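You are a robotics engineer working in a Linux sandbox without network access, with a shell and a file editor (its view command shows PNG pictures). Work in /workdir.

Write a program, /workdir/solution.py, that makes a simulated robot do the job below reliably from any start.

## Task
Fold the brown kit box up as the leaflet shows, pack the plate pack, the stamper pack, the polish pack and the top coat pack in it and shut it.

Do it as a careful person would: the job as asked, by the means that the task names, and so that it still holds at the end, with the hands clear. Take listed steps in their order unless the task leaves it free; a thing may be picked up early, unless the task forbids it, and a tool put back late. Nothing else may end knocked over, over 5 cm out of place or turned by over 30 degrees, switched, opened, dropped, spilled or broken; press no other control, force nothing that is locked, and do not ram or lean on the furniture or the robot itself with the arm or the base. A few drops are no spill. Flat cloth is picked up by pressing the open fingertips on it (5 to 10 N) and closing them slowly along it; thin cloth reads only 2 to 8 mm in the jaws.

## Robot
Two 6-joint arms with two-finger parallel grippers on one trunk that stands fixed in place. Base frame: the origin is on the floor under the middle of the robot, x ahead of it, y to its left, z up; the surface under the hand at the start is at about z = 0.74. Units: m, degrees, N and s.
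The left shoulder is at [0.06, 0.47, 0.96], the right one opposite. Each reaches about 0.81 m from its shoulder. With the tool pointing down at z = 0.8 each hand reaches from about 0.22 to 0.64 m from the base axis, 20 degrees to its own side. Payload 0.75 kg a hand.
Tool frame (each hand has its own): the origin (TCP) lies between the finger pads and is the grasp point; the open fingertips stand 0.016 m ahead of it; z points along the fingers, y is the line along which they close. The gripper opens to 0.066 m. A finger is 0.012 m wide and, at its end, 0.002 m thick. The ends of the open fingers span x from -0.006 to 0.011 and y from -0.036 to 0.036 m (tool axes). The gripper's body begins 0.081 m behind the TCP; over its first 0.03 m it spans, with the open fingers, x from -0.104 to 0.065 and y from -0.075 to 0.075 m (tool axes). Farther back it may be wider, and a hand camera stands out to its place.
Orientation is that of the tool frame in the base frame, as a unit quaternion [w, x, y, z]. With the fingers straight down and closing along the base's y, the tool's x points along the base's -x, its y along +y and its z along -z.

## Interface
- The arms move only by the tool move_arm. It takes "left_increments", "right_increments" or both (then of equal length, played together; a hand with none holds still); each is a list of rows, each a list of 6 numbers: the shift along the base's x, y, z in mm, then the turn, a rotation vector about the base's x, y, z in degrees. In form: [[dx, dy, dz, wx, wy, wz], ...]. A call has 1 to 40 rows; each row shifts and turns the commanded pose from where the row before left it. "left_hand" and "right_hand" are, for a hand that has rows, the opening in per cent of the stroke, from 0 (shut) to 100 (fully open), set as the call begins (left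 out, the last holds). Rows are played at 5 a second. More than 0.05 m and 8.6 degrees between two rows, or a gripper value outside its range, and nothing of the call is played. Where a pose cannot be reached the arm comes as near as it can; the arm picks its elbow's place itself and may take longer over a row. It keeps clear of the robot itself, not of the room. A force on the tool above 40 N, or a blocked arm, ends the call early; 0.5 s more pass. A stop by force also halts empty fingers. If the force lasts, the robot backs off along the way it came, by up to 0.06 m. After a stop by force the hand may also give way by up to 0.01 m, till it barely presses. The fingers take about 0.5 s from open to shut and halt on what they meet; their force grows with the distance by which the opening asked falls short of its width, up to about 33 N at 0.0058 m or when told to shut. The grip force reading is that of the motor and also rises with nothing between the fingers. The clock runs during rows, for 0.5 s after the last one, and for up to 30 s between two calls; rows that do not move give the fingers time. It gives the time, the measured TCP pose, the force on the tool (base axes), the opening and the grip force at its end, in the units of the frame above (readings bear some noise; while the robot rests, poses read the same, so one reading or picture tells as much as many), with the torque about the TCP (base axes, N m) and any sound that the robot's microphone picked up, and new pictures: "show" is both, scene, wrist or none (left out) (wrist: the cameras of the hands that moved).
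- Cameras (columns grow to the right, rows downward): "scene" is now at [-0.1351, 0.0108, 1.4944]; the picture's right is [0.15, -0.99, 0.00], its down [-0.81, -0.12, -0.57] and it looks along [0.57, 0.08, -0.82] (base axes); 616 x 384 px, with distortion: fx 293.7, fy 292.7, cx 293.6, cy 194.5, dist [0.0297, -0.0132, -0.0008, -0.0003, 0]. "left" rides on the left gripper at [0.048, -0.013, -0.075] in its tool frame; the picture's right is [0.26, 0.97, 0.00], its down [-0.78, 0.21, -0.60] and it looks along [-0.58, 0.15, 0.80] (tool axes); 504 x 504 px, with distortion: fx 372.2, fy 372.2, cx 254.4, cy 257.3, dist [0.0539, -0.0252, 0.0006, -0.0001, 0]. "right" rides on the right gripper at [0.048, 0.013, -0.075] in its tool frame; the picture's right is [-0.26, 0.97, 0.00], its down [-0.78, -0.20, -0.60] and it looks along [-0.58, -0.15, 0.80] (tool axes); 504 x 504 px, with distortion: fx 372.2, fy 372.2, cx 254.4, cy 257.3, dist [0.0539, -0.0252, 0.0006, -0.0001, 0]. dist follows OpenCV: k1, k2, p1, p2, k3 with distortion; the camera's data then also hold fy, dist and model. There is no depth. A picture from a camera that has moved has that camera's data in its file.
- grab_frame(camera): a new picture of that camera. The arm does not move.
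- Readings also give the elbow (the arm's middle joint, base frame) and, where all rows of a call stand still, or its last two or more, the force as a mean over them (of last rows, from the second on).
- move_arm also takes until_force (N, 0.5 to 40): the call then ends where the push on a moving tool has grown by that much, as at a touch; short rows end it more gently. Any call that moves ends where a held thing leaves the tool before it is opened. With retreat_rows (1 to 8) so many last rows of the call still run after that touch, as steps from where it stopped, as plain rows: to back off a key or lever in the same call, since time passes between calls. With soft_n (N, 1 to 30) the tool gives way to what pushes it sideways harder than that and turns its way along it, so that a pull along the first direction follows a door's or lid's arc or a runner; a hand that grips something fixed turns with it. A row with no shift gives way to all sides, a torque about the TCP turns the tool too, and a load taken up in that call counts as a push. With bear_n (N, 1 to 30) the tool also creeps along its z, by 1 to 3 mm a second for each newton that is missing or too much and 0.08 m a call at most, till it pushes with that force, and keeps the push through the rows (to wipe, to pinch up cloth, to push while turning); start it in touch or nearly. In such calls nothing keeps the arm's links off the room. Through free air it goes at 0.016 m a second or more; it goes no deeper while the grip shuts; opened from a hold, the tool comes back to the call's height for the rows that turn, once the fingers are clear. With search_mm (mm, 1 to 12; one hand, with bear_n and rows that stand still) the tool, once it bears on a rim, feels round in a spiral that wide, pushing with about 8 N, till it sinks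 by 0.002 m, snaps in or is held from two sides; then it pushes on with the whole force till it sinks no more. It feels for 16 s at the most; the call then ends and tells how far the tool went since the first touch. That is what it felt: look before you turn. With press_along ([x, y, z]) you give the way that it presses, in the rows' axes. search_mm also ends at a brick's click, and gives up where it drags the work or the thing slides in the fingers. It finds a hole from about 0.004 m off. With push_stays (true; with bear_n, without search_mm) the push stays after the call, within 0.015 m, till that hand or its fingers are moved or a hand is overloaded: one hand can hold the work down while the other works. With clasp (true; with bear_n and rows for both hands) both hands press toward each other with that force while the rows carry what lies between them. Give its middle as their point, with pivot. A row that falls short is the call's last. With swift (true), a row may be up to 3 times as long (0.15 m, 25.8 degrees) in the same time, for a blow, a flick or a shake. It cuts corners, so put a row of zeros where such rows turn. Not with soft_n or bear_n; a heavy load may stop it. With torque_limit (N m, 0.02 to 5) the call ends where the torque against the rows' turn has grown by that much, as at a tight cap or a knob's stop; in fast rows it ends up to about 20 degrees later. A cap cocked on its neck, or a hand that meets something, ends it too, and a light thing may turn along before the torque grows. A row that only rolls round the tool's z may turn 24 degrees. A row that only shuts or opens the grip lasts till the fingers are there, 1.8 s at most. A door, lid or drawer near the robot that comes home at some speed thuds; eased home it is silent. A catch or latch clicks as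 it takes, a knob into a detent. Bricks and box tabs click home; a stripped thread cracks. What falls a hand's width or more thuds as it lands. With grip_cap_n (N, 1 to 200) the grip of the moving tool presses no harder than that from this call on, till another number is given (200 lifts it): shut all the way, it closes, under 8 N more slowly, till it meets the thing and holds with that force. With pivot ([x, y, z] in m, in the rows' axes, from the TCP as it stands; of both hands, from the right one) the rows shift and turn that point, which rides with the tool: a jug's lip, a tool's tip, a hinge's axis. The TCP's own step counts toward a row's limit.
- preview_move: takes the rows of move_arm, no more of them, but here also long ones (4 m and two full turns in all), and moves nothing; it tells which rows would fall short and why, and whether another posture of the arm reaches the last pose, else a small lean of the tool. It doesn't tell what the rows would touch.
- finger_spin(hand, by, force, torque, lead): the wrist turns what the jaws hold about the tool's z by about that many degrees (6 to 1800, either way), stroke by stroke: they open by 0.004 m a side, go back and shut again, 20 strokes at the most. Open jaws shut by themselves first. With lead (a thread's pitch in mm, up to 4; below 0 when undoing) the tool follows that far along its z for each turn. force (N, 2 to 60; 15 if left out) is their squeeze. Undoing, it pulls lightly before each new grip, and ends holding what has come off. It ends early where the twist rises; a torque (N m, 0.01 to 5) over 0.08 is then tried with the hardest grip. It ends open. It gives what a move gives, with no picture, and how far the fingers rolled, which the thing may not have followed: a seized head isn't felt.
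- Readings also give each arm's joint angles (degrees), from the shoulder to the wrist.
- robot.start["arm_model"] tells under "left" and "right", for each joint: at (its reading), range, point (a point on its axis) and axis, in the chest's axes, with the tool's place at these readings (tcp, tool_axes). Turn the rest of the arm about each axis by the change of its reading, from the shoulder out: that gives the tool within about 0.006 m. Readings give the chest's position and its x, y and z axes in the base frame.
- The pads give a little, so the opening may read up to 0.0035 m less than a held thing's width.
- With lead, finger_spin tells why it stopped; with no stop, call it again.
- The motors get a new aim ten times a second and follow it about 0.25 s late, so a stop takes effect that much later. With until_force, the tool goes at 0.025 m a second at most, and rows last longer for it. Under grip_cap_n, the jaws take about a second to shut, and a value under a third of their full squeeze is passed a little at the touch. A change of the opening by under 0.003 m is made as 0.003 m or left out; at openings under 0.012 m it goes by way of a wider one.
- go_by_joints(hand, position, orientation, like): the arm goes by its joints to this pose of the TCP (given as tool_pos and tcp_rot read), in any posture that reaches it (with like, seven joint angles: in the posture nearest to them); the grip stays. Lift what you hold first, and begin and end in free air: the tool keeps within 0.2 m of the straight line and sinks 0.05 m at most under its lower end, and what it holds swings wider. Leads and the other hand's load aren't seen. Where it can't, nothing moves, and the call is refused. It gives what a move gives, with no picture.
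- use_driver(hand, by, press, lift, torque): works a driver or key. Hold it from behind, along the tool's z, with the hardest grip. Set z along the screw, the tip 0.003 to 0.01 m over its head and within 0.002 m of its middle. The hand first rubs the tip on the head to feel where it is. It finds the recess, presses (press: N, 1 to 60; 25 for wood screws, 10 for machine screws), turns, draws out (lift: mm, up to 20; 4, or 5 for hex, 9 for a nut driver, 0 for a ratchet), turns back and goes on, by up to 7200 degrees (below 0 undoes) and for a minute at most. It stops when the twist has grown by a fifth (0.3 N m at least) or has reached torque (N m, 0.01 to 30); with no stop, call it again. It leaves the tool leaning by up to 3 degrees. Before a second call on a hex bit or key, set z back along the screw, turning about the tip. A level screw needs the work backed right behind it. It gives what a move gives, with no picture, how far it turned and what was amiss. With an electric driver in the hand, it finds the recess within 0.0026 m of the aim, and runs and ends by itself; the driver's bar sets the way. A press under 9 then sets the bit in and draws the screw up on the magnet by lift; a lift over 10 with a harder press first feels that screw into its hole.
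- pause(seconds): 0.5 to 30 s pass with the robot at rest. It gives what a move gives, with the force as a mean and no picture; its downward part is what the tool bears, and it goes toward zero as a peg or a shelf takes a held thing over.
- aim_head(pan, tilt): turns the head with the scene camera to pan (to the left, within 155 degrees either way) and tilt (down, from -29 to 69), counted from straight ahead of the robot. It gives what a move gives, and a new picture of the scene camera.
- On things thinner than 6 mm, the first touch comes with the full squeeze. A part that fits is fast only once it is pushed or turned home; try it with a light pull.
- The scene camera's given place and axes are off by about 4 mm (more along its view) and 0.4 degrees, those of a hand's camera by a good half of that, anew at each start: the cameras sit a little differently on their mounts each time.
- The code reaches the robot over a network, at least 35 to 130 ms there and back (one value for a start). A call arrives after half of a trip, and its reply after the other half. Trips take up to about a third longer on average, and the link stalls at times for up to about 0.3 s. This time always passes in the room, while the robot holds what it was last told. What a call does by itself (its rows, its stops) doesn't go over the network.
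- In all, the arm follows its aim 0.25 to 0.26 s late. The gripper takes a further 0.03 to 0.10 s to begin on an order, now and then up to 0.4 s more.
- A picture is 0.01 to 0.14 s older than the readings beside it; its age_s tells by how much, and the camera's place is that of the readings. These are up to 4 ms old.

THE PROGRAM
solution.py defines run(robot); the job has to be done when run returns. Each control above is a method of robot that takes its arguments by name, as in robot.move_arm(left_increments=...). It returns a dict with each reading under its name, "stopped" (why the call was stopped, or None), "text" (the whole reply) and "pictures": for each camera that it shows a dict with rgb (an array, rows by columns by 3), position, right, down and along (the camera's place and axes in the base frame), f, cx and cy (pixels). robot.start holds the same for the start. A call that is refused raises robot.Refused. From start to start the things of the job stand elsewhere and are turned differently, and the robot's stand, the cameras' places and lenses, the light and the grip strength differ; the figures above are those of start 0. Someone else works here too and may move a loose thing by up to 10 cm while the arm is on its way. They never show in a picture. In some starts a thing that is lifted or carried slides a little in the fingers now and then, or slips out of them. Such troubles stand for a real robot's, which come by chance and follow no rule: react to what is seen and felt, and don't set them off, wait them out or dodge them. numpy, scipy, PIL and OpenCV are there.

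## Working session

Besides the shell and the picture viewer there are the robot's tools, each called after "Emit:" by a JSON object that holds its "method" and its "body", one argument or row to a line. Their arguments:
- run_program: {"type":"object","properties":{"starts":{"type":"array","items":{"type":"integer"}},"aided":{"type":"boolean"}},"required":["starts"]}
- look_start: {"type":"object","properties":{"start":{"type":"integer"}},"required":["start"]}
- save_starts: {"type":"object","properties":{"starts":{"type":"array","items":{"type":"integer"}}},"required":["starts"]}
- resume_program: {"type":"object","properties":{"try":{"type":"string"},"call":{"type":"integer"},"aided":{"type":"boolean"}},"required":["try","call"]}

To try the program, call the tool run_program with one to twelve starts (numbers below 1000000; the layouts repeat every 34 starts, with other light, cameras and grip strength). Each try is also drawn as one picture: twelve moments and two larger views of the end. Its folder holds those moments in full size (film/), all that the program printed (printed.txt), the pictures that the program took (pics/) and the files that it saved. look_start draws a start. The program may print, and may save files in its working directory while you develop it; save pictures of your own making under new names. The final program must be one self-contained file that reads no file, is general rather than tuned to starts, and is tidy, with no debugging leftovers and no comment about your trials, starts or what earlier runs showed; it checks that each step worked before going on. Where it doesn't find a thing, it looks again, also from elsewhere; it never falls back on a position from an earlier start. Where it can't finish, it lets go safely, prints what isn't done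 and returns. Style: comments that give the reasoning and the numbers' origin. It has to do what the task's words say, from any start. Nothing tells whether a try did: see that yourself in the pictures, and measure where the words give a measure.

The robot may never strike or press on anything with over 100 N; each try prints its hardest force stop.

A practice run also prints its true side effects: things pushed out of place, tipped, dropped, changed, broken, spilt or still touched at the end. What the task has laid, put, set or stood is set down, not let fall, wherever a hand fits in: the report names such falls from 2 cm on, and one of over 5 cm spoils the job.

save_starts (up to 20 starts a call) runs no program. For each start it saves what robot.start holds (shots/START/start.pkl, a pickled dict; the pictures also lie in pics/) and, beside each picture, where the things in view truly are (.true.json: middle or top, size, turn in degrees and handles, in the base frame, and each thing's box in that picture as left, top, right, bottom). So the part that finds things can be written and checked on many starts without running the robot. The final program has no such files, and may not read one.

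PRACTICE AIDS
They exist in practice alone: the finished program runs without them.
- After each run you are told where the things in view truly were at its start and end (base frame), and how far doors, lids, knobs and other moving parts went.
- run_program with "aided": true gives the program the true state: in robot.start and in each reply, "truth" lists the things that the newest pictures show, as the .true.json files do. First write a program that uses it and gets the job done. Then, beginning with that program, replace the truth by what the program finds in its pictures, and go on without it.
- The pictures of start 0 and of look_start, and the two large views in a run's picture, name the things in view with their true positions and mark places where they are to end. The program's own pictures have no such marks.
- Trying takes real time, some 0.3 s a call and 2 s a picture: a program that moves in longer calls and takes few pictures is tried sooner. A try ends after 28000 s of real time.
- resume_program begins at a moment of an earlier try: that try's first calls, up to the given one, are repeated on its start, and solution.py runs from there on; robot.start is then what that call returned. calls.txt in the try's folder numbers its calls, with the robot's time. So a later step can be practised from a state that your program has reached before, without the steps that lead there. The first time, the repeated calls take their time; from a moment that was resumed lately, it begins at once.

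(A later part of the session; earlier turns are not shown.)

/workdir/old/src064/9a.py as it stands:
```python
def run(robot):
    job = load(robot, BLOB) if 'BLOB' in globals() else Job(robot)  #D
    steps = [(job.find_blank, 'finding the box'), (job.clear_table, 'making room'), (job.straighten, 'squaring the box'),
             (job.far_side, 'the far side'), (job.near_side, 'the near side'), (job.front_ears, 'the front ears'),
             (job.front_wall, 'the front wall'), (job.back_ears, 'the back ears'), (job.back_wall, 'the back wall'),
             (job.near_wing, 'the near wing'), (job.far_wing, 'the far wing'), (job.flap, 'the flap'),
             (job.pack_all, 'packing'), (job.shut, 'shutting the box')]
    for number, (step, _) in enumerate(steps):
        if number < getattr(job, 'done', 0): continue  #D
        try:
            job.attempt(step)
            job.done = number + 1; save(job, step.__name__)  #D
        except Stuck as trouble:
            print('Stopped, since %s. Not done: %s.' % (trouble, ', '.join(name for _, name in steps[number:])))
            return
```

```bash
cd /workdir && cat src/5hand.py src/6fold.py
```

```text
# ---------------------------------------------------------------- handling the blank
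DOWN = frame(-Z, -U)
SLIDE = 12      # N on the blank while it is slid, enough to keep both fingers down
HOLD = 23       # N on the blank, which the table then holds with a fifth of that
FRICTION = 7    # N that the joints' friction takes of a downward push, and adds to its reading
MOST_FORCE = 28  # N in the reading; the robot stops at 40


def leaning(toward, lean, aside=np.zeros(3), slant=0):
    """Fingers down, their tips leading by `lean` degrees one way and `slant` another."""
    along = toward * np.sin(rad(lean)) - Z * np.cos(rad(lean))
    return along * np.cos(rad(slant)) + aside * np.sin(rad(slant))


def reaching(hand, *places):
    """Axes that lean outward just enough to reach these places, the camera toward the arm."""
    away = [(place - shoulder(hand.side)) * [1, 1, 0] for place in places]
    heading = unit(sum(map(unit, away)))
    lean = np.arcsin(np.clip((max(map(norm, away)) - 0.5) / 0.216, 0, 0.7))
    return frame(leaning(heading, deg(lean)), -heading)


def tipped(hand, place, axes):
    """A pose, tipped about the jaws' line as little as keeps the arm from stretching and the wrist from straightening."""
    for angle in sorted(range(-46, 47, 2), key=abs):
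        q = hand.joints_for(place, axes @ turn(V * rad(angle)))
        if q is not None and q[2] > LOWEST[2] + rad(8) and q[4] > LOWEST[4] + rad(6) and abs(q[3]) < np.pi / 2:
            if angle: print('    tipped', hand.name, angle)  #D
            return place, axes @ turn(V * rad(angle))
    return place, axes


def within_reach(hand, place, axes):
    """A pose in free air, drawn toward the shoulder if the arm is too short for it."""
    inward = unit((shoulder(hand.side) - place) * [1, 1, 0])
    poses = [(place + inward * shift, axes) for shift in np.arange(0, 0.08, 0.004)]
    return next((pose for pose in poses if hand.joints_for(*pose) is not None), poses[0])


class Work:
    """Looking at the box and the basic ways of touching it."""

    def __init__(self, robot):
        self.rig = Rig(robot)
        self.box = None
        self.shapes = [{}]  # the sets of crease angles between which a picture has to decide
        self.edge = 0.0     # x of the table's near edge
        self.white = {}     # the table's colour in each camera
        self.pins = {}      # the point of the box that a hand presses on

    def find_blank(self):
        """Find the flat box. F is the hand by its front wall, L the one by its lid."""
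        self.park(*self.rig.hands.values())
        for pan in (0, 20, -20, None):
            picture = self.rig.picture('scene')
            view = View(picture)
            self.white['scene'] = table_colour(view, table_grid(0.01)[25:45, 20:130])
            score, _, x, y, yaw = search(view, self.white['scene'], Box(0.4, 0, 0, 1), rad(np.arange(0, 360, 4)))
            if score > 0.55:
                break
            if pan is None:
                raise Stuck('the flat box is not in sight')
            self.rig.take(self.rig.robot.aim_head(pan=pan, tilt=55))
        self.box = Box(x, y, (yaw + np.pi / 2) % np.pi - np.pi / 2, 1 if np.cos(yaw) > 0 else -1)
        self.survey = Survey(self.rig, self.box)
        self.survey.see('scene', picture, reach=6)
        names = ('left', 'right') if self.box.mirror < 0 else ('right', 'left')
        self.F, self.L = (self.rig.hands[name] for name in names)
        self.calibrate()
        self.find_table_edge()

    def park(self, *hands):
        """Wait high and to the side, where the head sees the whole table."""
        self.lift(*hands)
        self.rig.swing({hand: (np.array([0.27, 0.52 * hand.side, 0.99]), DOWN) for hand in hands},
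                       opening={hand: STROKE for hand in hands})

    def calibrate(self):
        """Views of the blank from three sides tell each arm's offsets, and its camera's colour cast."""
        for hand in (self.F, self.L):
            whites = []
            for x, y, z, heading, lean in ((0.33, 0.22, 0.92, 25, 10), (0.4, 0.2, 0.88, 85, 0),
                                           (0.47, 0.14, 0.87, 140, 10)):
                axes = turn(Z * -hand.side * rad(heading)) @ turn(V * rad(lean)) @ DOWN
                self.rig.swing({hand: (np.array([x, y * hand.side, z]), axes)}, rest=2)
                self.expect_box()
                picture = self.rig.picture(hand.name)
                self.survey.see(hand.name, picture, reach=60)
                whites.append(table_colour(View(picture)))
            # The coldest of them has the least card in it.
            self.white[hand.name] = min(whites, key=lambda white: white[0] / white[2])
            self.park(hand)

    def find_table_edge(self):
        view = self.survey.view('scene', self.rig.picture('scene'))[0]
        grid = table_grid(0.004)[:, 75:300]
        table = sample(cardness(view, self.white['scene']), view.project(grid)) < -0.5
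        # The edge runs along y; things on it only hide the table, so most columns tell it.
        runs = cv2.erode(table.astype(np.uint8), np.ones((5, 1)), anchor=(0, 0))
        self.edge = np.percentile(grid[runs.argmax(axis=0), 0, 0][runs.any(axis=0)], 30)

    def look(self, hand=None, creases=None, reach=14, skip=()):
        camera = hand.name if hand else 'scene'
        return self.survey.see(camera, self.rig.picture(camera), creases, reach if hand else min(reach, 6), skip)

    def look_from_end(self, hand, skip=()):
        """From above the hand's own end of the base, where both corners stand out against the table."""
        out = V if hand is self.L else -V
        self.use(hand)
        self.approach(hand, self.box.pose(out * 190 + 135 * Z, -Z, out), STROKE)
        self.survey.loosen(3, 1.5)
        self.look(hand, reach=20, skip=skip)

    def measure(self, name, angles, hand=None):
        """A crease's angle: the one of those given whose outline best matches the picture, refined."""
        camera = hand.name if hand else 'scene'
        picture = self.rig.picture(camera)
        view = self.survey.view(camera, picture)[0]
        moving = carried_by(name)
        pixels = np.mgrid[2:view.level.shape[1]:2 + 3 * bool(hand), 2:view.level.shape[0]:2 + 3 * bool(hand)]
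        pixels = pixels.reshape(2, -1).T.astype(float)
        rays, seen = view.rays(pixels), sample(cardness(view, self.white[camera]), pixels)
        to_crease = self.box.world(self.box.on(name, np.r_[PANELS[name][1], 0])) - view.place
        over_table = view.place[0] + rays[:, 0] * (view.place[2] - TABLE) / np.maximum(-rays[:, 2], 1e-6) > self.edge
        keep = (seen != 0) & over_table & (norm(np.cross(rays, to_crease), axis=1) < 0.3 * norm(rays, axis=1))
        rays, seen = rays[keep], seen[keep]
        keep = np.isinf(meets(self.box, view.place, rays, [other for other in PANELS if other not in moving]))
        scores = []
        for self.box.angle[name] in angles:
            scores.append(seen[keep] @ np.isfinite(meets(self.box, view.place, rays[keep], moving)))
        self.box.angle[name] = float(angles[int(np.argmax(scores))])
        self.survey.see(camera, picture, {name: 4.0}, 14 if hand else 6)
        note(self, 'measured ' + name)  #D
        return self.box.angle[name]

    def tip(self, hand):
        return self.box.local(hand.pose()[0])

    def use(self, hand, gap=0.0, toward=None, axes=None):
        """Give paths for the middle of the fingertips, or for the finger on one side."""
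        hand.spot = FINGERTIP
        if toward is not None:
            hand.spot = FINGERTIP + V * np.sign(axes[:, 1] @ self.box.axes @ toward) * (gap / 2 + 0.001)

    def approach(self, hand, pose, gap, height=130):
        here, axes = hand.pose(hand.goal)
        z = TABLE + height / 1000
        if here[2] < z - 0.005:
            self.rig.move({hand: [within_reach(hand, np.r_[here[:2], z], axes)]}, speed=0.15, rest=0)
        self.rig.swing({hand: within_reach(hand, np.r_[pose[0][:2], max(z, pose[0][2])], pose[1])}, opening={hand: gap})
        self.rig.settle(hand, pose, speed=0.15)

    def feel_down(self, hand, pose, depths):
        """Step down by so many mm from a pose till the tool meets something; whether it did."""
        for depth in depths:
            before = hand.pose()[0][2]
            self.rig.move({hand: [(pose[0] - depth / 1000 * Z, pose[1])]}, speed=0.03, free=False)
            now = hand.pose()[0][2]
            # A stretched arm trails by some mm in free air too, but it keeps moving.
            if now - hand.pose(hand.goal)[0][2] > 0.0025 and (before - now < 0.001 or hand.force[2] > FRICTION + 5):
                return True
        return False

    def land(self, hand, pose, height):
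        """Lower the fingertip on something so many mm thick, which also tells the arm's height."""
        corner = 5 * abs(pose[1][2, 0])
        if not self.feel_down(hand, (np.r_[pose[0][:2], TABLE + (height + corner) / 1000], pose[1]), np.arange(3, 16, 2.5)):
            raise Stuck('the %s hand found nothing to rest on' % hand.name)
        if abs(off := self.tip(hand)[2] - height - corner) > 4: print('    landed', hand.name, round(off, 1))  #D
        self.survey.touched(hand, height)
        return self.tip(hand)[2]

    def bear(self, hand, force):
        """Press down with a force. The motors overcome the joints' friction, which then keeps the force on as they ease off."""
        place, axes = hand.pose(hand.goal)
        level = hand.joints_for(np.r_[place[:2], max(place[2], hand.pose()[0][2] - 0.002)], axes)
        hand.goal = hand.goal if level is None else level
        self.ease(hand)
        for _ in range(4):
            more = min(12, force + FRICTION - hand.force[2], MOST_FORCE + 4 - norm(hand.force))
            if more > 2:
                self.ease(hand, more)
        self.ease(hand, min(0, force - hand.force[2]))
        self.level(hand)
        if abs(hand.force[2] - force) > 5 or norm(hand.force) > 30: print('    bear', self.rig.calls, hand.name, force, round(hand.push[2]), hand.force)  #D

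    def ease(self, hand, more=0.0):
        """Stand still, pressing so many N more, with the motors in the middle of their friction, where the readings are truest."""
        hand.heading = np.zeros(6)
        self.rig.play({hand: [hand.goal] * 2}, free=False, rest=0, push={hand: hand.push - more * Z})

    def level(self, hand):
        """Roll the hand till both fingers bear, for the box would spin under one.

        The torque tells which one bears more. The load changes over within half a degree, so the step is halved at each turn.
        A roll about the arm's own heading leaves shoulder and elbow at rest, whose friction would add up to 25 N to the reading.
        """
        step, growth = 0.0, 1.3
        heading = turn(Z * -hand.side * hand.q[0]) @ U
        seq = []  #D
        for _ in range(6):
            place, axes = hand.pose(hand.goal)
            line = unit(np.cross(axes[:, 1], Z))
            torque = hand.torque @ line
            seq.append(round(torque, 2))  #D
            if abs(torque) < 0.1 + 0.008 * hand.force[2]:
                break
            if step * torque < 0:
                step, growth = -step / 2, 1.0
            else:
                step = step * growth or np.copysign(rad(0.7), torque)
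            roll = heading * step * np.clip(1 / (heading @ line), -2.5, 2.5)
            self.rig.move({hand: [(place, turn(roll) @ axes)]}, free=False, push={hand: hand.push})
            self.ease(hand)
        builtins.print(self.rig.calls, hand.name, round(hand.push[2]), round(hand.force[2]), *seq, file=open('level.txt', 'a'))  #D

    def press(self, hand, point, axes):
        """Set both open fingers on the card, so that it cannot turn under them."""
        place = self.box.world(point)
        self.lift(hand, height=30)
        self.use(hand)
        axes = tipped(hand, place, axes)[1]
        self.approach(hand, within_reach(hand, np.r_[place[:2], TABLE + 0.075], axes), STROKE)
        self.expect_box()
        self.rig.settle(hand, (place + 0.015 * Z, axes), speed=0.15)
        self.expect_box()
        self.land(hand, (place, axes), max(CARD, point[2]))
        self.pins[hand.name] = point

    def pinch(self, hand):
        """Shut the fingers; whether they hold card. It reads 0.6 to 2 mm, and empty fingers 0.3 at most."""
        self.rig.play({hand: [hand.goal]}, free=False, opening={hand: 0}, rest=8, grip_cap_n=15)
        if hand.gap < 0.0008: print('    gap', round(hand.gap * 1000, 1))  #D
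        return hand.gap > 0.00045

    def release(self, hand, gap=STROKE):
        self.rig.play({hand: [hand.goal]}, free=False, opening={hand: gap}, rest=3, grip_cap_n=200)

    def brace(self, hand, force):
        self.rig.play({hand: [hand.goal]}, free=False, rest=0, push={hand: self.box.axes @ force + Z * hand.push[2]})

    def lift(self, *hands, height=130):
        poses = {hand: hand.pose(hand.goal) for hand in hands if hand.pose(hand.goal)[0][2] < TABLE + height / 1000 - 0.005}
        for hand in hands:
            self.pins.pop(hand.name, None)
        if poses:
            self.rig.move({hand: [within_reach(hand, place + 0.012 * Z, axes)] for hand, (place, axes) in poses.items()},
                          speed=0.04, free=False, rest=0)
            self.rig.move({hand: [within_reach(hand, np.r_[place[:2], TABLE + height / 1000], axes)]
                           for hand, (place, axes) in poses.items()}, speed=0.15)

    def let_go(self):
        """After a mishap: open the fingers, go straight up and out of the way."""
        for hand in self.rig.hands.values():
            for step in (lambda: self.rig.play({hand: [hand.goal]}, free=False, opening={hand: max(hand.gap, 0.03)},
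                                               rest=3, grip_cap_n=200),
                         lambda: self.lift(hand), lambda: self.park(hand)):
                try:
                    step()
                except Stuck:
                    continue

    def slide(self, hands, x, y, yaw=0.0):
        """Slide the box under the fingers that press on it; whether it has got there."""
        box, goal = self.box, np.array([x, y, yaw])
        force = SLIDE if len(hands) == 1 else 0.7 * SLIDE
        for tried in range(3):
            start, paths, push = np.array([box.x, box.y, box.yaw]), {}, {}
            if norm((goal - start) * [1, 1, 0.2]) < 0.013 or (tried and len(hands) == 1 and abs(yaw - box.yaw) > rad(9)):
                break
            for hand in hands:
                self.bear(hand, force)
                place, axes = hand.pose(hand.goal)
                paths[hand] = [tipped(hand, Box(*way, box.mirror).world(box.local(place)), turn(Z * (way[2] - box.yaw)) @ axes)
                               for way in np.linspace(start, goal, 7)[1:]]
                # The table holds back with a good quarter of the force.
                push[hand] = force * (0.28 * unit(paths[hand][-1][0] - place + 1e-6) - Z)
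< truncated lines 278-448 >
...ius * c - 2 * s, radius * s - 2 * c, np.interp(angle, [25, 155], [22, 35]))

        self.moving = carried_by(name)  #D
        for _ in self.prying(hand, holder, name, at, out, width):
            # A push square to the panel makes up for the crease's, by which the soft arm would stay behind.
            for angles in np.split(np.linspace(58, most, 9), 3):
                rig.move({hand: [arc(angle) for angle in angles]}, speed=0.07, free=False, rest=0,
                         push={hand: box.axes @ fold(out, angles[-1]) @ Z * force})
            rig.wait(CREEP_TIME)
            rig.move({hand: [arc(angle) for angle in np.linspace(most, 0.7 * rest, 6)]}, speed=0.1, free=False)
            self.brace(holder, 0 * U)
            self.lift(hand)
            self.survey.loosen(4, 2)
            self.look(hand, reach=28, skip=carried_by(name))
            if self.measure(name, np.arange(0, 120, 5), hand) > 0.85 * rest:
                break
        box.angle[name] = rest
        self.moving = []  #D

    def take_edge(self, hand, holder, name, edge, height, lean):
        """Pry up the panel at either end of the blank and pinch it, 25 mm or so from its edge, at this height and lean."""
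        out = PANELS[name][2]
        at = self.edge_poses(edge, -out, U, 0, -U)
        for _ in self.prying(hand, holder, name, at, out, (edge - np.array(PANELS[name][1])) @ out[:2]):
            peek(self, 'pried')  #D
            self.rig.move({hand: [at(26, 29, 26)]}, speed=0.05, free=False, rest=0, push={hand: 0.5 * hand.push})
            self.brace(holder, 0 * U)
            # The hand follows the closing, so that the finger under the card stays where it is.
            for gap in (STROKE, 0.046, 0.026, 0.006):
                self.use(hand, gap, out, at(0, 0, 8)[1])
                self.rig.move({hand: [at(32, height, lean)]}, speed=0.05, free=False, rest=0, opening={hand: gap})
            self.use(hand)
            if self.pinch(hand):
                peek(self, 'pinched')  #D
                return
            self.lift(hand, height=60)
            self.release(hand)

    def far_side(self):
        # The holder stands nearly in line with the push, so that the blank doesn't turn.
        self.hold(self.L, (-62, 15, 0), to=(max(0.37, self.edge + 0.08), 0.1))
        self.fold_over('far side', self.L, self.F, (143.2, -20), V, 25, -V, 155, 82)
        self.park(self.F, self.L)

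    def near_side(self):
        self.hold(self.F, (28, -60, 0), 28, -V, (max(0.45, self.edge + 0.18), 0.1))
        self.fold_over('near side', self.F, self.L, (-143.2, 20), -V, 25, V, 155, 82)
        self.park(self.F, self.L)

    def ears(self, hand, wall, most):
        """Swing each ear round in the slot between the fingers, which also keeps its side upright."""
        box, rig = self.box, self.rig
        out = V if wall == 'back' else -V
        names = {'far %s ear' % wall: U, 'near %s ear' % wall: -U}

        def at(across, angle, height=32):
            along = out * np.cos(rad(angle)) - across * np.sin(rad(angle))
            crease = across * (93 if wall == 'front' else 91) + out * 92.1
            # Which way the camera faces is set by the range of the wrist's roll.
            return box.pose(crease + along * 46 + height * Z, leaning(-out, 10), along * across[0])

        def catch(across):
            """The angle at which the fingers find the ear. It is in line with its side unless an earlier try has moved it."""
            for angle in (0, 55, 100):
                self.approach(hand, at(across, angle), 0.05, height=85)
                if self.pinch(hand):
                    return angle
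                self.release(hand, 0.03)
            raise Stuck('a %s ear is not between the fingers' % wall)

        self.look_from_end(hand, skip=names)
        for name, across in names.items():
            if box.angle[name] > 45:
                continue
            self.moving = [name, PANELS[name][0]]  #D
            start = catch(across)
            self.release(hand, 0.005)
            rig.move({hand: [at(across, angle) for angle in np.linspace(start, most, 12)]}, speed=0.05, free=False)
            rig.wait(CREEP_TIME)
            rig.move({hand: [at(across, angle) for angle in np.linspace(most, 96, 6)]}, speed=0.06, free=False)
            if not self.pinch(hand):
                raise Stuck('the %s slipped out of the fingers' % name)
            # Pressed to the floor, the ear draws its side upright, which then springs back the less.
            rig.move({hand: [at(across, 96, 23)]}, speed=0.02, free=False, rest=8)
            peek(self, 'nudged')  #D
            self.release(hand, 0.03)
            self.lift(hand, height=85)
            box.angle[name] = 90.0
            peek(self, 'ear')  #D

    def hold_for_front(self):
        self.hold(self.L, (0, 75, 0), 34, -V, (max(0.42, self.edge + 0.12), 0.1))

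    def front_ears(self):
        self.hold_for_front()
        self.ears(self.F, 'front', 155)

    def crease_top(self):
        """Crease the wall top while the front wall still lies on the table, then lift the wall a little.

        The upright wall has no stop behind it, and would give before this crease does. Of the
        two creases 5 mm apart, a push along the table makes the lower one take the bend.
        """
        F, rig, box = self.F, self.rig, self.box
        at = self.edge_poses((0, 0), V, U, 0, -U)
        self.moving = carried_by('front')  #D
        self.take_edge(F, self.L, 'top', (0, -201), 24, 52)
        # The front wall has come up by as much as lays the inner wall between the fingertips.
        placings = [box.placing('inner', {'front': front, 'top': 28 - front, 'inner': 10}) for front in range(25)]
        held = min(((self.tip(F) - shift) @ matrix for matrix, shift in placings), key=lambda flat: abs(flat[2] - CARD / 2))
        print('    held', held)  #D

        def carry(front, top, inner):
            return at(*box.on('inner', held, {'front': front, 'top': top, 'inner': inner})[1:], 90 - front - top - inner)

        self.brace(self.L, -3.5 * V)
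        rig.move({F: [carry(8, top, 10) for top in (25, 40, 56, 74)]}, speed=0.03, spin=15, free=False, push={F: box.axes @ V * 4})
        rig.wait(CREEP_TIME - 2)
        peek(self, 'held')  #D
        box.angle['top'] = 42.0
        rig.move({F: [carry(8, 55, 5)]}, speed=0.04, free=False, rest=0)
        self.brace(self.L, 0 * V)
        rig.move({F: [carry(front, 45, 3) for front in (18, 32, 45, 58)]}, speed=0.04, free=False, rest=8)
        peek(self, 'lifted')  #D
        rig.move({F: [carry(44, 42, 3), carry(30, 42, 3)]}, speed=0.04, free=False)
        if not self.pinch(F):
            raise Stuck('the inner wall slipped out of the fingers')
        self.release(F)
        peek(self, 'dropped')  #D
        box.angle['front'] = 26.0

    def raise_front(self):
        """Get one finger behind the wall and push it up to the ears."""
        F, rig, box = self.F, self.rig, self.box
        at = self.edge_poses(SEAT, V, U, 0, -U)

        def behind(angle, radius, lean):
            c, s = np.cos(rad(angle)), np.sin(rad(angle))
            return at(-radius * c - 2 * s, radius * s - 2 * c, lean)

        self.use(F, STROKE, -V, at(0, 0, 0)[1])
        if self.tip(F)[2] > 90:
            self.approach(F, at(-75, 45, 35), STROKE)
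        rig.move({F: [at(-75, 45, 35), at(-62, 14, 50), behind(24, 43, 58)]}, speed=0.04, free=False)
        # Leaning far over, the fingers let the inner wall pass under the leading one.
        rig.move({F: [behind(45, 44, 66), behind(66, 45, 72), behind(82, 45, 74)]}, speed=0.04, free=False, rest=4,
                 push={F: box.axes @ V})
        up = self.measure('front', np.arange(0, 100, 5)) > 60
        box.angle['front'] = 50.0 if up else 26.0
        if not up:
            raise Stuck('the front wall did not come up')

    def close_top(self):
        """The leading finger folds the inner wall over and down, while the other keeps the front wall upright.

        Past upright the wall would throw the ears inward, so the push is trimmed to keep the fingers where it stands.
        """
        F, rig, box = self.F, self.rig, self.box
        at = self.edge_poses(SEAT, V, U, 0, -U)
        self.use(F)

        def step(angle, force):
            radius = np.interp(angle, [45, 65, 90, 120], [46, 40, 35, 33])
            behind = np.array([-0.75, np.interp(angle, [90, 120, 150, 160], [40, 33, 24, 22])])
            across = np.array([radius * np.sin(rad(angle)) + 4 * (angle > 100), 53 + radius * np.cos(rad(angle))]) - behind
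            pose = at(*(behind + across / 2), deg(np.arctan2(across[1], across[0])))
            rig.move({F: [pose]}, speed=0.04, free=False, opening={F: norm(across) / 1000}, push={F: box.axes @ V * force})
            miss = self.tip(F) - box.local(pose[0])
            if miss[2] > 12:
                raise Stuck('the inner wall does not go down')
            return miss[1]

        step(32, 0.8)
        upright, force = step(32, 1.6) - 1.8, 0.9
        for angle, ease in zip((32, 45, 55, 65, 77, 90, 102, 115, 130, 145, 160), (0, 0.1, 0.4, 0.3) + (0,) * 7):
            force -= ease
            for _ in range(3):
                miss = step(angle, force) - upright
                force = np.clip(force - miss / 4, -2, 3)
                if abs(miss) < 0.8 or angle > 110:
                    break
            if angle in (32, 55, 77, 102, 130, 160): peek(self, 'to %d f%.1f' % (angle, force))  #D

    def seat_tabs(self):
        """Pinched low, the tabs stand over their slots. The hand then tilts till its heel presses the wall top down."""
        F, rig = self.F, self.rig

        def at(depth, height, slant=0):
            return self.edge_poses(SEAT, V, -U, slant, -U)(depth, height, 0)

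        rig.move({F: [at(8, 8)]}, speed=0.02, free=False, opening={F: 0.022})
        for _ in range(5):
            # The tabs scrape the floor on their way, so the fingers rise as they shut, to let the inner wall ride up.
            rig.move({F: [at(3, 8), at(2.3, 16)]}, speed=0.006, free=False, opening={F: 0}, rest=4, grip_cap_n=18)
            peek(self, 'pinched %.1f %s' % (F.gap * 1000, self.tip(F)))  #D
            if F.gap < 0.0075:
                break
            rig.move({F: [at(4, 8)]}, speed=0.02, free=False, opening={F: F.gap + 0.003})
        if not 0.004 < F.gap < 0.0075:
            raise Stuck('the walls do not close round the ears')
        rig.move({F: [at(2.3, 12), at(2.3, 12, 32)]}, spin=15, free=False, opening={F: 0}, grip_cap_n=6)
        peek(self, 'tilted F%.0f' % norm(F.force))  #D
        F.spot = HEEL
        for force in (6, 11, 16, 20):
            if norm(F.force) < MOST_FORCE - 2:
                rig.play({F: [F.goal] * 2}, free=False, push={F: -force * Z}, rest=4)
                peek(self, 'press %d heel %s F%.0f' % (force, self.tip(F), norm(F.force)))  #D
        rig.play({F: [F.goal]}, free=False)
        self.use(F)
        self.release(F, 0.03)
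        self.lift(F)

    def front_wall(self):
        box = self.box
        self.hold_for_front()
        if box.angle['front'] < 15:
            self.crease_top()
        else:
            self.look_from_end(self.F, skip=carried_by('front'))
        self.raise_front()
        self.close_top()
        self.seat_tabs()
        self.park(self.F)
        # With the tabs out, the front wall falls back to about 52 degrees.
        box.angle.update(top=89.5, inner=89.5)
        if self.measure('front', np.arange(40, 95, 5)) < 75:
            box.angle.update(front=52.0, top=50.0, inner=45.0)
            raise Stuck('the tabs did not click home')
        box.angle.update({name: 89.5 for name in ('front', 'far side', 'near side')})
        self.moving = []  #D

    def hold_wall(self):
        """Hold the tray by its front wall's top. Pressed hard or drawn outward there, it would tip."""
        self.hold(self.F, (0, -91, 53.6), 25, V, force=13)
        self.brace(self.F, 1.2 * V)

    def hold_floor(self, to=None):
        self.hold(self.F, (0, -35, 0), 10, V, to)

    def back_ears(self):
        self.park(self.L)
        self.hold_floor((max(0.4, self.edge + 0.08), 0.02))
        self.hold_wall()
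        self.ears(self.L, 'back', 160)
        self.park(self.F, self.L)

    def on_lid(self, back, lid, along, lean):
        """A fingertip on the lid's outer face, so many mm from its crease, at these angles of back wall and lid."""
        point = self.box.on('lid', (0, 146.7 + along, -1), {'back': back, 'lid': lid})
        return self.edge_poses((0, 94.6), -V, U, 0, -U)(94.6 - point[1], point[2], lean)

    def on_flap(self, back, lid, flap):
        """The fingertips on the flap and along it, at these angles of the three creases."""
        point = self.box.on('flap', (0, 347, 0), {'back': back, 'lid': lid, 'flap': flap})
        return self.edge_poses((0, 94.6), -V, U, 0, -U)(94.6 - point[1], point[2], 90 - back - lid - flap)

    def hold_lid(self, y):
        self.hold(self.F, (-12, 185, 0), 24, V, (max(0.37, self.edge + 0.08), y))

    def back_wall(self):
        """Stand the back wall up against the ears, with the flap for a handle, then lay the lid down again.

        Wings and flap can only be creased while the table backs the lid.
        """
        F, L, box, rig = self.F, self.L, self.box, self.rig
        self.hold_floor((max(0.37, self.edge + 0.08), 0.1))
        self.hold_lid(0.1)
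        self.moving = carried_by('back')  #D
        self.take_edge(L, F, 'flap', (0, 373), 16, 35)
        box.angle['flap'] = 28.0
        self.hold_floor()
        # The lid's crease gives by some 8 degrees, so the way goes that much beyond upright.
        way = [self.on_flap(back, 0, np.interp(back, [0, 25, 95], [55, 45, -22])) for back in np.linspace(0, 95, 11)]
        rig.move({L: way}, speed=0.1, free=False, rest=5)
        upright = self.measure('back', np.arange(0, 110, 5)) > 70
        box.angle['back'] = 0.0
        rig.move({L: way[::-1]}, speed=0.1, free=False)
        rig.wait(CREEP_TIME)
        peek(self, 'down')  #D
        self.release(L)
        self.lift(L)
        if not upright:
            raise Stuck('the back wall did not come up')
        self.press(L, (0, 305, 0), self.tilted(L, 20, -V))
        self.slide((F, L), max(0.43, self.edge + 0.16), 0.18 * F.side)
        self.lift(F)

    def near_wing(self):
        self.hold(self.L, (0, 305, 0), 20, -V, (max(0.43, self.edge + 0.16), 0.18))
        self.fold_over('near wing', self.L, self.F, (-130, 215), V, 15, -V, 162, 94)
        self.park(self.F, self.L)

    def far_wing(self):
        self.hold_lid(0.135)
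        self.fold_over('far wing', self.F, self.L, (130, 270), -V, 25, V, 157, 94)

    def flap(self):
        """The flap is left short of upright: its spring against the inner wall is what keeps the box shut."""
        self.hold_lid(0.135)
        self.fold_over('flap', self.F, self.L, (0, 373), U, 0, -U, 120, 70, force=0)
        self.park(self.F, self.L)
```

```bash
cd /workdir && sed -n 275,421p src/5hand.py; sed -n 1,32p src/6fold.py
```

```text
                               for way in np.linspace(start, goal, 7)[1:]]
                # The table holds back with a good quarter of the force.
                push[hand] = force * (0.28 * unit(paths[hand][-1][0] - place + 1e-6) - Z)
            self.rig.move(paths, speed=0.06, spin=20, free=False, push=push, rest=2)
            self.rig.play({hand: [hand.goal] for hand in hands}, free=False, rest=0, push={hand: -force * Z for hand in hands})
            box.x, box.y, box.yaw = goal
            self.find_box()
        return norm([x - box.x, y - box.y]) < 0.025 and abs(yaw - box.yaw) < rad(6)

    def square(self, x, y):
        """Slide the box to a place and square to the robot with both hands, far apart on it."""
        box = self.box
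        # Each takes the flat blank the nearer to its end, the farther that lies from it.
        aside = 1000 * (box.y - y) * self.F.side
        for hand, v in ((self.F, -20 if box.angle['far side'] else np.clip(aside - 60, -180, -120)),
                        (self.L, 220 if box.angle['far side'] else np.clip(aside + 200, 220, 350))):
            point = (0, v, 0)
            self.press(hand, point, reaching(hand, box.world(point), Box(x, y, 0, box.mirror).world(point)))
        arrived = self.slide((self.F, self.L), x, y)
        self.park(self.F, self.L)
        if not arrived:
            raise Stuck('the box does not slide into place')

    def search_box(self, picture, turns, bonus):
        view = self.survey.view('scene', picture)[0]
        return search(view, self.white['scene'], self.box, self.box.yaw + rad(np.arange(-turns, turns + 1, 3)), self.edge, bonus)

    def expect_box(self):
        score, _, x, y, yaw = self.search_box(self.rig.picture('scene'), 39, 0.06)
        if norm([x - self.box.x, y - self.box.y, 0.15 * (yaw - self.box.yaw)]) > 0.02:
            note(self, 'moved? %.2f %.3f %.3f %.0f' % (score, x, y, deg(yaw)))  #D
            raise Stuck('the box has been moved')

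    def find_box(self, turns=30):
        """Search the whole table for the box, in each of the shapes that it may have."""
        picture, matches = self.rig.picture('scene'), []
        for shape in self.shapes:
            self.box.angle.update(shape)
            matches.append(self.search_box(picture, turns, 0.0))
        best = np.argmax([match[1] for match in matches])
        score, _, *place = matches[best]
        if score < 0.4:
            raise Stuck('the box is not in sight')
        self.box.angle.update(self.shapes[best])
        self.box.x, self.box.y, self.box.yaw = place
        if len(matches) > 1: note(self, 'shapes %s' % (np.array(matches)[:, 1] / 100).round())  #D
        self.survey.loosen(6, 3)
        self.survey.see('scene', picture, reach=6)
        if score < .5: note(self, 'found %.2f' % score)  #D

    def hold(self, hand, point, lean=None, camera_side=None, to=None, force=HOLD):
        """Pin the box at a point, after sliding it square to a place: x, and y toward the front hand."""
        def pin():
            if self.pins.get(hand.name) != point:
                self.press(hand, point, self.tilted(hand, lean, camera_side) if lean else reaching(hand, self.box.world(point)))

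        if to is not None:
            to = to[0], to[1] * self.F.side
            # A box that stands far askew, or turns under one hand, takes both.
            if abs(self.box.yaw) < rad(15):
                pin()
            if abs(self.box.yaw) >= rad(15) or not self.slide((hand,), *to):
                note(self, 'squaring')  #D
                self.park(self.F, self.L)
                self.square(*to)
        pin()
        self.bear(hand, force)

    def tilted(self, hand, lean, camera_side):
        """Axes for holding: the tips lead toward the other hand, and the jaws open along u."""
        return self.box.pose(Z, leaning(V if hand is self.F else -V, lean), camera_side)[1]

    def edge_poses(self, edge, inward, aside, slant, camera_side):
        """Poses by depth past an edge, height and lean, with the jaws opening across the edge."""
        def at(depth, z, lean):
            along = leaning(inward, lean, aside, slant)
            x = np.cross(inward * np.cos(rad(lean)) + Z * np.sin(rad(lean)), along)
            return self.box.pose(np.r_[edge, 0] + inward * depth + Z * z, along, x * np.sign(x @ camera_side))
        return at

    def pry(self, hand, at, inward, force, width, top):
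        """Lift a flat panel's edge to the height `top` with the pad of the finger that stands outside it.

        Friction alone lifts it the first 2 mm, and the crease keeps about half of that.
        On a second pass the slanted pad gets under the edge and carries it up.
        """
        rig, way = self.rig, self.box.axes @ inward

        def depth():
            return (hand.pose()[0] - at(0, 0, 8)[0]) @ way * 1000

        def raise_edge(edge, lean, height, unstuck=-np.inf):
            """Gives the heights ordered last and as the tip left the table, its depth then, and whether the edge still stops it."""
            rig.settle(hand, at(edge - 5, 6, lean), within=0.004, speed=0.03)
            floor = self.land(hand, at(edge - 5, 0, lean), 0)
            z = leaving = floor - 2.4
            met = now = depth()
            for _ in range(20):
                rig.move({hand: [at(edge, z, lean)]}, speed=0.015, free=False, rest=0, push={hand: way * force})
                note_pry(self, hand, at, inward)  #D
                # As the table lets go of the tip, the push slides it in. It is raised only once it has stopped.
                sliding, now = depth() > now + 0.8, depth()
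                hand.give_way(waist=sliding)
                risen = self.tip(hand)[2] - floor
                leaving, met = z if risen < 0.6 else leaving, now if risen < 1.2 else met
                stopped = now < min(met + 3, 8)
                if not stopped or (risen > height and not sliding):
                    break
                if not sliding:
                    # The joints' friction holds the tip down for some mm more; meanwhile the blank creeps.
                    z = max(z + (0.8 if risen > 0.3 else 1.2), unstuck - 1 if now > edge - 1 else z)
            note_pry(self, hand, at, inward, True)  #D
            return z, leaving, met, stopped

        edge = -0.5
        for _ in range(3):
            z, leaving, met, stopped = raise_edge(edge, 6, 1.9)
            if stopped:
                # Sinking while it lets go, the pad would wipe the edge flat again.
                rig.move({hand: [at(edge, z + 1.5, 6)]}, speed=0.003, free=False, push={hand: -0.5 * way})
                edge = met
                z = raise_edge(edge, 11, 0.3, leaving)[0]
                break
            edge = max(met, -2) if met < 7 else edge - 4
        # Friction creeps, so this lift is made in one go.
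        ups = np.linspace(0, top, round(top / 6.3) + 1)[1:]
        ins = width - np.sqrt(width ** 2 - ups ** 2)
        rig.move({hand: [at(edge + step, z + up, np.interp(up, [6, 19, 38], [17, 20, 23])) for step, up in zip(ins, ups)]},
                 speed=0.03, free=False, push={hand: hand.push})
        note_pry(self, hand, at, inward, 2)  #D

    def prying(self, hand, holder, name, at, out, width):
        """Lift a panel's edge to about 45 degrees, a little differently each time, till the caller is content."""
        for force in (2.3, 2.3, 2.8, 1.9, 2.5, 3.2):
            self.use(hand, STROKE, out, at(0, 0, 8)[1])
            self.approach(hand, at(-8, 50, 8), STROKE, height=100)
            self.survey.loosen(3, 1.5)
            self.look(hand, reach=20)
            self.brace(holder, 2 * out)
            self.level(holder)
            if self.box.angle[name] < 15:
                self.pry(hand, at, -out, force, width, 0.72 * width)
            else:
                self.rig.move({hand: [at(-8, 5, 20), at(8, 5, 25), at(0.38 * width, 0.55 * width, 25)]}, speed=0.05, free=False)
                self.box.angle[name] = 0.0
            yield
        raise Stuck('the %s would not come up' % name)
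# ---------------------------------------------------------------- folding
# A crease springs back to about 0.6 of the angle at which it was held for some seconds.
CREEP_TIME = 9
HEEL = np.array([-0.104, 0, -0.095])    # the corner of the gripper's body, in tool axes
SEAT = (-68, -94.6)     # where on the front wall's crease the fingers work, so that the heel comes down within its length


class Folding(Work):
    """The leaflet's steps 2 to 10. One hand holds the box and slides it to where the other can work.

    The places, as x and as y toward the front hand, keep that hand clear of the robot's deck
    and of the leaflet, and the edge that it pries on the table.
    """

    def straighten(self):
        self.square(max(0.37, self.edge + 0.08), 0.1 * self.F.side)

    def fold_over(self, name, holder, hand, edge, aside, slant, camera_side, most, rest, force=1.5):
        """Pry a flat panel up, and hold it over at the angle `most`, from which it springs back to `rest`."""
        box, rig = self.box, self.rig
        crease, out = np.r_[PANELS[name][1], 0], PANELS[name][2]
        width = (np.r_[edge, 0] - crease) @ out
        at = self.edge_poses(edge, -out, aside, slant, camera_side)

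        def arc(angle):
            c, s, radius = np.cos(rad(angle)), np.sin(rad(angle)), width * np.interp(angle, [50, 80], [0.82, 0.69])
            return at(width - radius * c - 2 * s, radius * s - 2 * c, np.interp(angle, [25, 155], [22, 35]))

        self.moving = carried_by(name)  #D
        for _ in self.prying(hand, holder, name, at, out, width):
            # A push square to the panel makes up for the crease's, by which the soft arm would stay behind.
            for angles in np.split(np.linspace(58, most, 9), 3):
```

```bash
cd /workdir && cat src/7pack.py src/9a.py
```

```text
# ---------------------------------------------------------------- packing and shutting
GRIP = 9        # N on a pack, which is a light carton
ASIDE = 0.54    # m to the side, past the reach of the flat blank and of the fingers at its ends
# Each pack's place in the box: mm ahead of its middle, mm to the robot's left, and its turn.
# This leaves room for the fingers between the packs, and for wings and flap along the walls.
BERTHS = {'plate': (0, -34, 0), 'stamper': (-46, 39, 90), 'polish': (46, 43, 90), 'top coat': (0, 43, 90)}
# The fingertips' mm over a pack and back from it, for a look from the hand's camera.
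HIGH_VIEWS, LOW_VIEWS = ((110, 70), (140, 15), (120, 120)), ((65, 25), (75, 5), (70, 50))


class Job(Folding):
    def spot_pack(self, name, hand=None):
        """The pack's x, y, yaw and lift if a camera has the whole of it in view, else None."""
        camera = hand.name if hand else 'scene'
        LAST['at'] = self.rig.calls + 1  #D
        return find_pack(self.survey.view(camera, self.rig.picture(camera))[0], self.white[camera], name)

    def locate(self, name):
        """Look for a pack from the head, then with a hand's camera where its colour shows, and at last all over the table."""
        where = self.spot_pack(name)
        if where is None:
            view = self.survey.view('scene', self.rig.picture('scene'))[0]
            pixels = pack_pixels(view, self.white['scene'], name)
            if len(pixels):
                glimpse = np.r_[patch_place(view, pixels)[0], 0, 0]
                where = self.look_over(self.hand_at(glimpse), name, glimpse, HIGH_VIEWS)
                self.park(self.hand_at(glimpse))
        for hand in (self.F, self.L):
            if where is None:
                for x, y in ((0.36, 0.1), (0.3, 0.28), (0.5, 0.28), (0.5, 0.5), (0.3, 0.5)):
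                    self.rig.swing({hand: (np.array([x, y * hand.side, 0.96]), turn(V * rad(20)) @ DOWN)}, rest=2)
                    where = self.spot_pack(name, hand)
                    if where is not None:
                        break
                self.park(hand)
        if where is None:
            raise Stuck('the %s pack is not in sight' % name)
        return where

    def over(self, hand, where, height, back=0):
        """The fingertips so many mm over a pack's place and back toward the camera's side, closing across the pack."""
        place, lengthwise = np.r_[where[:2], TABLE + where[3] + height / 1000], turn(Z * where[2]) @ U
        away = (place - shoulder(hand.side)) * [1, 1, 0]
        lengthwise *= -np.sign(lengthwise @ away)
        place = place + lengthwise * back / 1000
        # Pointing straight down, the tool reaches 0.57 m from the shoulder; beyond that it has to lean.
        lean = np.arcsin(np.clip((norm((place - shoulder(hand.side))[:2]) - 0.565) / 0.216, 0, 0.7))
        return place, frame(leaning(unit(away), deg(lean)), lengthwise)

    def hand_at(self, where):
        return self.rig.hands['left' if where[1] > 0 else 'right']

    def look_over(self, hand, name, where, views):
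        """A pack's place from the first of some views by a hand's camera in which the fingers hide none of it."""
        self.use(hand)
        for height, back in views:
            self.approach(hand, within_reach(hand, *self.over(hand, where, height, back)), STROKE, height=height)
            seen = self.spot_pack(name, hand)
            if seen is not None:
                return seen
        return None

    def pick(self, hand, name, where):
        """Shut the fingers on a pack and give its place; None if it is no longer there, or they meet something."""
        rig, (_, width, height) = self.rig, PACKS[name][0]
        seen = self.look_over(hand, name, where, HIGH_VIEWS)
        # A last look from close by, in case somebody has moved it meanwhile.
        where = None if seen is None else self.look_over(hand, name, seen, LOW_VIEWS)
        if where is None or norm(where[:2] - seen[:2]) > 0.015:
            return None
        where[2] = seen[2]
        # By the folded box, its walls and the other packs leave the fingers less room, and may be met higher up.
        spare, descent = (11, 62 - height) if self.box.angle['front'] and abs(where[1]) < ASIDE - 0.1 else (24, 8)
        rig.settle(hand, self.over(hand, where, height + descent), opening={hand: min(STROKE, (width + spare) / 1000)})
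        if self.feel_down(hand, self.over(hand, where, height), np.arange(14, -descent, -4)[::-1]):
            note(self, 'blocked')  #D
            return None
        rig.play({hand: [hand.goal]}, free=False, opening={hand: 0}, rest=7, grip_cap_n=GRIP)
        return where

    def carry(self, name, where, goal, clearance):
        """Move a pack, its underside so many mm over the table; whether it stayed in the fingers till it was down."""
        rig, (_, width, height) = self.rig, PACKS[name][0]
        hand = self.hand_at(where)

        def holds():
            if abs(hand.gap * 1000 - width) > 4: print('    gap', name, round(hand.gap * 1000, 1))  #D
            return abs(hand.gap * 1000 - width) < 7

        def bring(place):
            rig.settle(hand, self.over(hand, place, height - 14 + clearance), speed=0.12, spin=50)
            if place is goal:
                self.expect_box()
            if holds():
                # It may have slid down in the fingers, so the last 9 mm are felt for.
                rig.move({hand: [self.over(hand, place, height)]}, speed=0.08)
                self.feel_down(hand, self.over(hand, place, height - 14), np.arange(-9, 7, 3))
            return holds()

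        where, arrived = self.pick(hand, name, where), False
        if where is not None:
            try:
                rig.laden = True
                if holds():
                    self.lift(hand, height=height - 14 + clearance)
                    arrived = bring(goal)
            except Stuck as trouble:
                print('    carry:', str(trouble)[:80], self.rig.calls)  #D
                if holds():
                    bring(where)
                    raise
            finally:
                rig.laden = False
                rig.play({hand: [hand.goal]}, free=False, opening={hand: min(STROKE, hand.gap + 0.009)}, rest=2, grip_cap_n=200)
        self.park(hand)
        return arrived

    def clear_table(self):
        """Set the packs aside by the table's ends, since the box needs the room, and some lie on it."""
        for _ in range(12):
            places = {name: self.locate(name) for name in PACKS}
            inmost = {name: np.abs(pack_corners(name, *where)[:, 1]).min() for name, where in places.items()}
            name = min(inmost, key=inmost.get)
            if inmost[name] > ASIDE - 0.06:
                self.find_box()
                return
            where = places.pop(name)
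            spots = [np.array([x, np.sign(where[1]) * ASIDE, 0, 0]) for x in np.arange(max(0.33, self.edge + 0.09), 0.6, 0.02)]
            self.carry(name, where, max(spots, key=lambda spot: min(
                0.14, *(norm((spot - other)[:2]) for other in places.values()))), 38)
        raise Stuck('the %s pack could not be set aside' % name)

    def lies_well(self, name, where):
        """Whether a pack is clear of the plate pack, of the wings at 87 mm and of the flap, whose edge swings in to about 80."""
        u, v, _ = self.box.local(pack_corners(name, *where)).T
        if where[3] or np.abs(u).max() > 85 or not -80 < v.min() < v.max() < 94:
            return False
        plate = self.box.local(pack_corners('plate', *self.locate('plate')))[:, 1]
        return name == 'plate' or v.min() > plate.max() or v.max() < plate.min()

    def pack(self, name):
        """Put a pack in its place. One that slips from the fingers is taken up again and set down, wherever it has fallen."""
        box, (u, y, yaw), set_down = self.box, BERTHS[name], True
        for _ in range(6):
            self.find_box()
            where = self.locate(name)
            if _: peek(self, 'packed %s %s %s' % (name, true_pack(self, name), box.local(np.r_[where[:2], 0])[:2]))  #D
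            if set_down and self.lies_well(name, where):
                return
            # All lie 4 mm toward the back wall, since the front wall is the thicker and takes the flap.
            set_down = self.carry(name, where, np.r_[box.world((u, y * box.mirror + 4, 0))[:2], box.yaw + rad(yaw), 0], 72)
        raise Stuck('the %s pack would not go in' % name)

    def centre_tray(self):
        """The tray goes to the middle, where both hands reach into it pointing down."""
        self.hold_floor((max(0.36, self.edge + 0.085), 0.0))
        self.park(self.F, self.L)

    def pack_all(self):
        """The second round only looks whether each pack still lies there."""
        for name in 2 * list(PACKS):
            self.pack(name)

    def crease_lid(self):
        """Bent by its flap, the lid stays up far enough for the fingers to get under it."""
        L, box, rig = self.L, self.box, self.rig
        place, axes = self.on_flap(0, box.angle['lid'], 70)
        self.approach(L, (place - 0.04 * axes[:, 2], axes), 0.04)
        rig.move({L: [(place, axes)]}, speed=0.05, free=False)
        if not self.pinch(L):
            raise Stuck('the flap is not between the fingers')
        # A push toward the crease keeps the back wall on the table.
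        for lids in ((10, 20), (30, 40, 48)):
            rig.move({L: [self.on_flap(0, lid, 70 - 0.15 * lid) for lid in lids]}, speed=0.1, free=False,
                     push={L: box.axes @ fold(V, lids[1]) @ -V})
        peek(self, 'creased')  #D
        rig.wait(CREEP_TIME)
        rig.move({L: [self.on_flap(0, lid, 68) for lid in (38, 28, 17)]}, speed=0.1, free=False)
        self.release(L, 0.04)
        rig.move({L: [(L.pose(L.goal)[0] + 0.05 * Z, L.pose(L.goal)[1])]}, speed=0.1, free=False)

    def raise_lid(self):
        """Shut fingers get under the lid's end, and push the back wall upright."""
        L, box, rig = self.L, self.box, self.rig
        behind = self.edge_poses((0, 96), -V, U, 0, -U)
        self.hold_wall()
        self.moving = carried_by('back')  #D
        self.look_from_end(L)
        for tries_left in (2, 1, 0):
            self.approach(L, behind(-280, 150, 20), 0, height=150)
            if self.measure('lid', np.arange(0, 50, 4)) > 9:
                break
            if not tries_left:
                raise Stuck('the lid does not stay up')
            self.crease_lid()
        rig.move({L: [behind(-262, 20, 48)]}, speed=0.1)
        # Until the back wall stands, a lid bent by over 45 degrees would run its wings into the ears.
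        # So the fingers slide down it as they push, which leaves its crease the shorter lever.
        rig.move({L: [self.on_lid(*step) for step in ((0, 6, 168, 50), (0, 18, 168, 60), (8, 24, 166, 68), (20, 28, 160, 68),
                                                      (32, 32, 145, 68), (45, 32, 105, 68), (58, 32, 60, 68), (72, 32, 30, 68))]},
                 speed=0.06, free=False)
        box.angle['lid'] = 38.0
        if self.measure('back', np.arange(0, 95, 5)) < 45:
            raise Stuck('the lid did not come up')
        rig.move({L: [self.on_lid(86, 32, 24, 68)]}, speed=0.04, free=False)

    def take_corner(self):
        """One finger goes behind the back wall and the other holds the lid about two thirds down."""
        L, rig = self.L, self.rig
        behind = self.edge_poses((0, 96), -V, U, 0, -U)
        self.use(L, STROKE, V, behind(0, 0, 66)[1])
        if not self.pins:
            self.approach(L, behind(-40, 70, 66), STROKE)
        # The finger goes down well clear of the wall, on which it would stick.
        rig.move({L: [behind(-11, 46, 67), behind(-11, 36, 64), behind(-10, 29, 54), behind(-9, 25, 45)]},
                 speed=0.04, free=False, opening={L: STROKE})
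        rig.move({L: [behind(-2, 25, 45)]}, speed=0.02, free=False, push={L: -Z})
        peek(self, 'corner %s' % self.tip(L))  #D

    def tuck_flap(self):
        """One finger takes the lid down by its end, the other bends the flap in past the front wall."""
        F, L, box, rig = self.F, self.L, self.box, self.rig
        at = self.edge_poses((0, 0), V, U, 0, -U)

        def go(v, z, lean, gap, force=0.0, down=0.0):
            """By the upper fingertip's place; gives how far that stays above it. The pushes make up for the arms' give."""
            middle = np.array([v, z]) - gap / 2 * np.array([np.cos(rad(lean)), np.sin(rad(lean))])
            rig.move({F: [at(*middle, lean)], L: [L.pose(L.goal)]}, speed=0.04, free=False, opening={F: (gap - 2) / 1000},
                     push={F: box.axes @ V * force - down * Z, L: box.axes @ V * -0.7 * force - Z})
            if z in (113, 100, 79, 66, 53): peek(self, 'at %d %d %s' % (v, z, self.tip(F)[1:] - middle))  #D
            return self.tip(F)[2] - middle[1]

        if self.pins.pop(F.name, None):
            rig.move({F: [(box.world(point), F.pose(F.goal)[1]) for point in ((0, -100, 66), (0, -150, 80))]}, speed=0.06, free=False)
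        self.use(F)
        self.approach(F, at(-56, 178, 12), STROKE, height=178)
        go(-22, 152, 12, 66)
        go(-34, 133, 12, 66)
        go(-46, 113, 12, 66)
        go(-52, 112, 19, 42, 0.3)
        go(-42, 100, 28, 40, 1.5)
        go(-45, 79, 30, 40, 1.5, 1)
        # The lower finger stays on the flap till its edge is deep inside. On the wall top, it would stop the lid 22 mm higher.
        if go(-48, 66, 12, 39, 1.0, 2.5) > 12:
            raise Stuck('the flap does not go in')
        go(-47, 62, 5, 66, down=2.5)
        go(-45, 53, 5, 66, down=2.5)
        rig.wait(CREEP_TIME)
        rig.move({F: [at(-78, 70, 5)], L: [(L.pose(L.goal)[0] + box.axes @ V * 0.015 + 0.01 * Z, L.pose(L.goal)[1])]},
                 speed=0.04, free=False)
        self.park(F, L)

    def shut(self):
        box = self.box
        # Left alone, the lid lies open, has fallen forward against its crease's spring, or is shut.
        self.shapes = [{'back': back, 'lid': lid} for back, lid in ((0, 2), (0, 18), (14, 25), (86, 50), (86, 65), (89, 90))]
        self.find_box()
        if box.angle['lid'] < 75:
            if box.angle['back'] < 60:
                self.raise_lid()
            self.take_corner()
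            self.tuck_flap()
            self.rig.wait(10)
            self.find_box()
        if box.angle['lid'] < 75:
            raise Stuck('the lid sprang open again')

    def attempt(self, step):
        """After a mishap the hands go clear, the box is looked for anew and the step begins again."""
        for tries_left in (3, 2, 1, 0):
            try:
                if tries_left < 3 and self.box:
                    self.find_box(turns=39)
                return step()
            except Stuck as trouble:
                print('STUCK', trouble); peek(self, 'stuck'); self.rig.picture('left'); self.rig.picture('right')  #D
                self.let_go()
                if not tries_left:
                    raise


def run(robot):
    job = load(robot, BLOB) if robot.start['clock'] > 1 else Job(robot)  #D
    steps = [(job.find_blank, 'finding the box'), (job.clear_table, 'making room'), (job.straighten, 'squaring the box'),
             (job.far_side, 'the far side'), (job.near_side, 'the near side'), (job.front_ears, 'the front ears'),
             (job.front_wall, 'the front wall'), (job.back_ears, 'the back ears'), (job.back_wall, 'the back wall'),
             (job.near_wing, 'the near wing'), (job.far_wing, 'the far wing'), (job.flap, 'the flap'),
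             (job.centre_tray, 'setting the box ready'), (job.pack_all, 'packing'), (job.shut, 'shutting the box')]
    for number, (step, _) in enumerate(steps):
        if number < getattr(job, 'done', 0): continue  #D
        try:
            job.attempt(step)
            job.done = number + 1; save(job, step.__name__)  #D
        except Stuck as trouble:
            print('Stopped, since %s. Not done: %s.' % (trouble, ', '.join(name for _, name in steps[number:])))
            return
```

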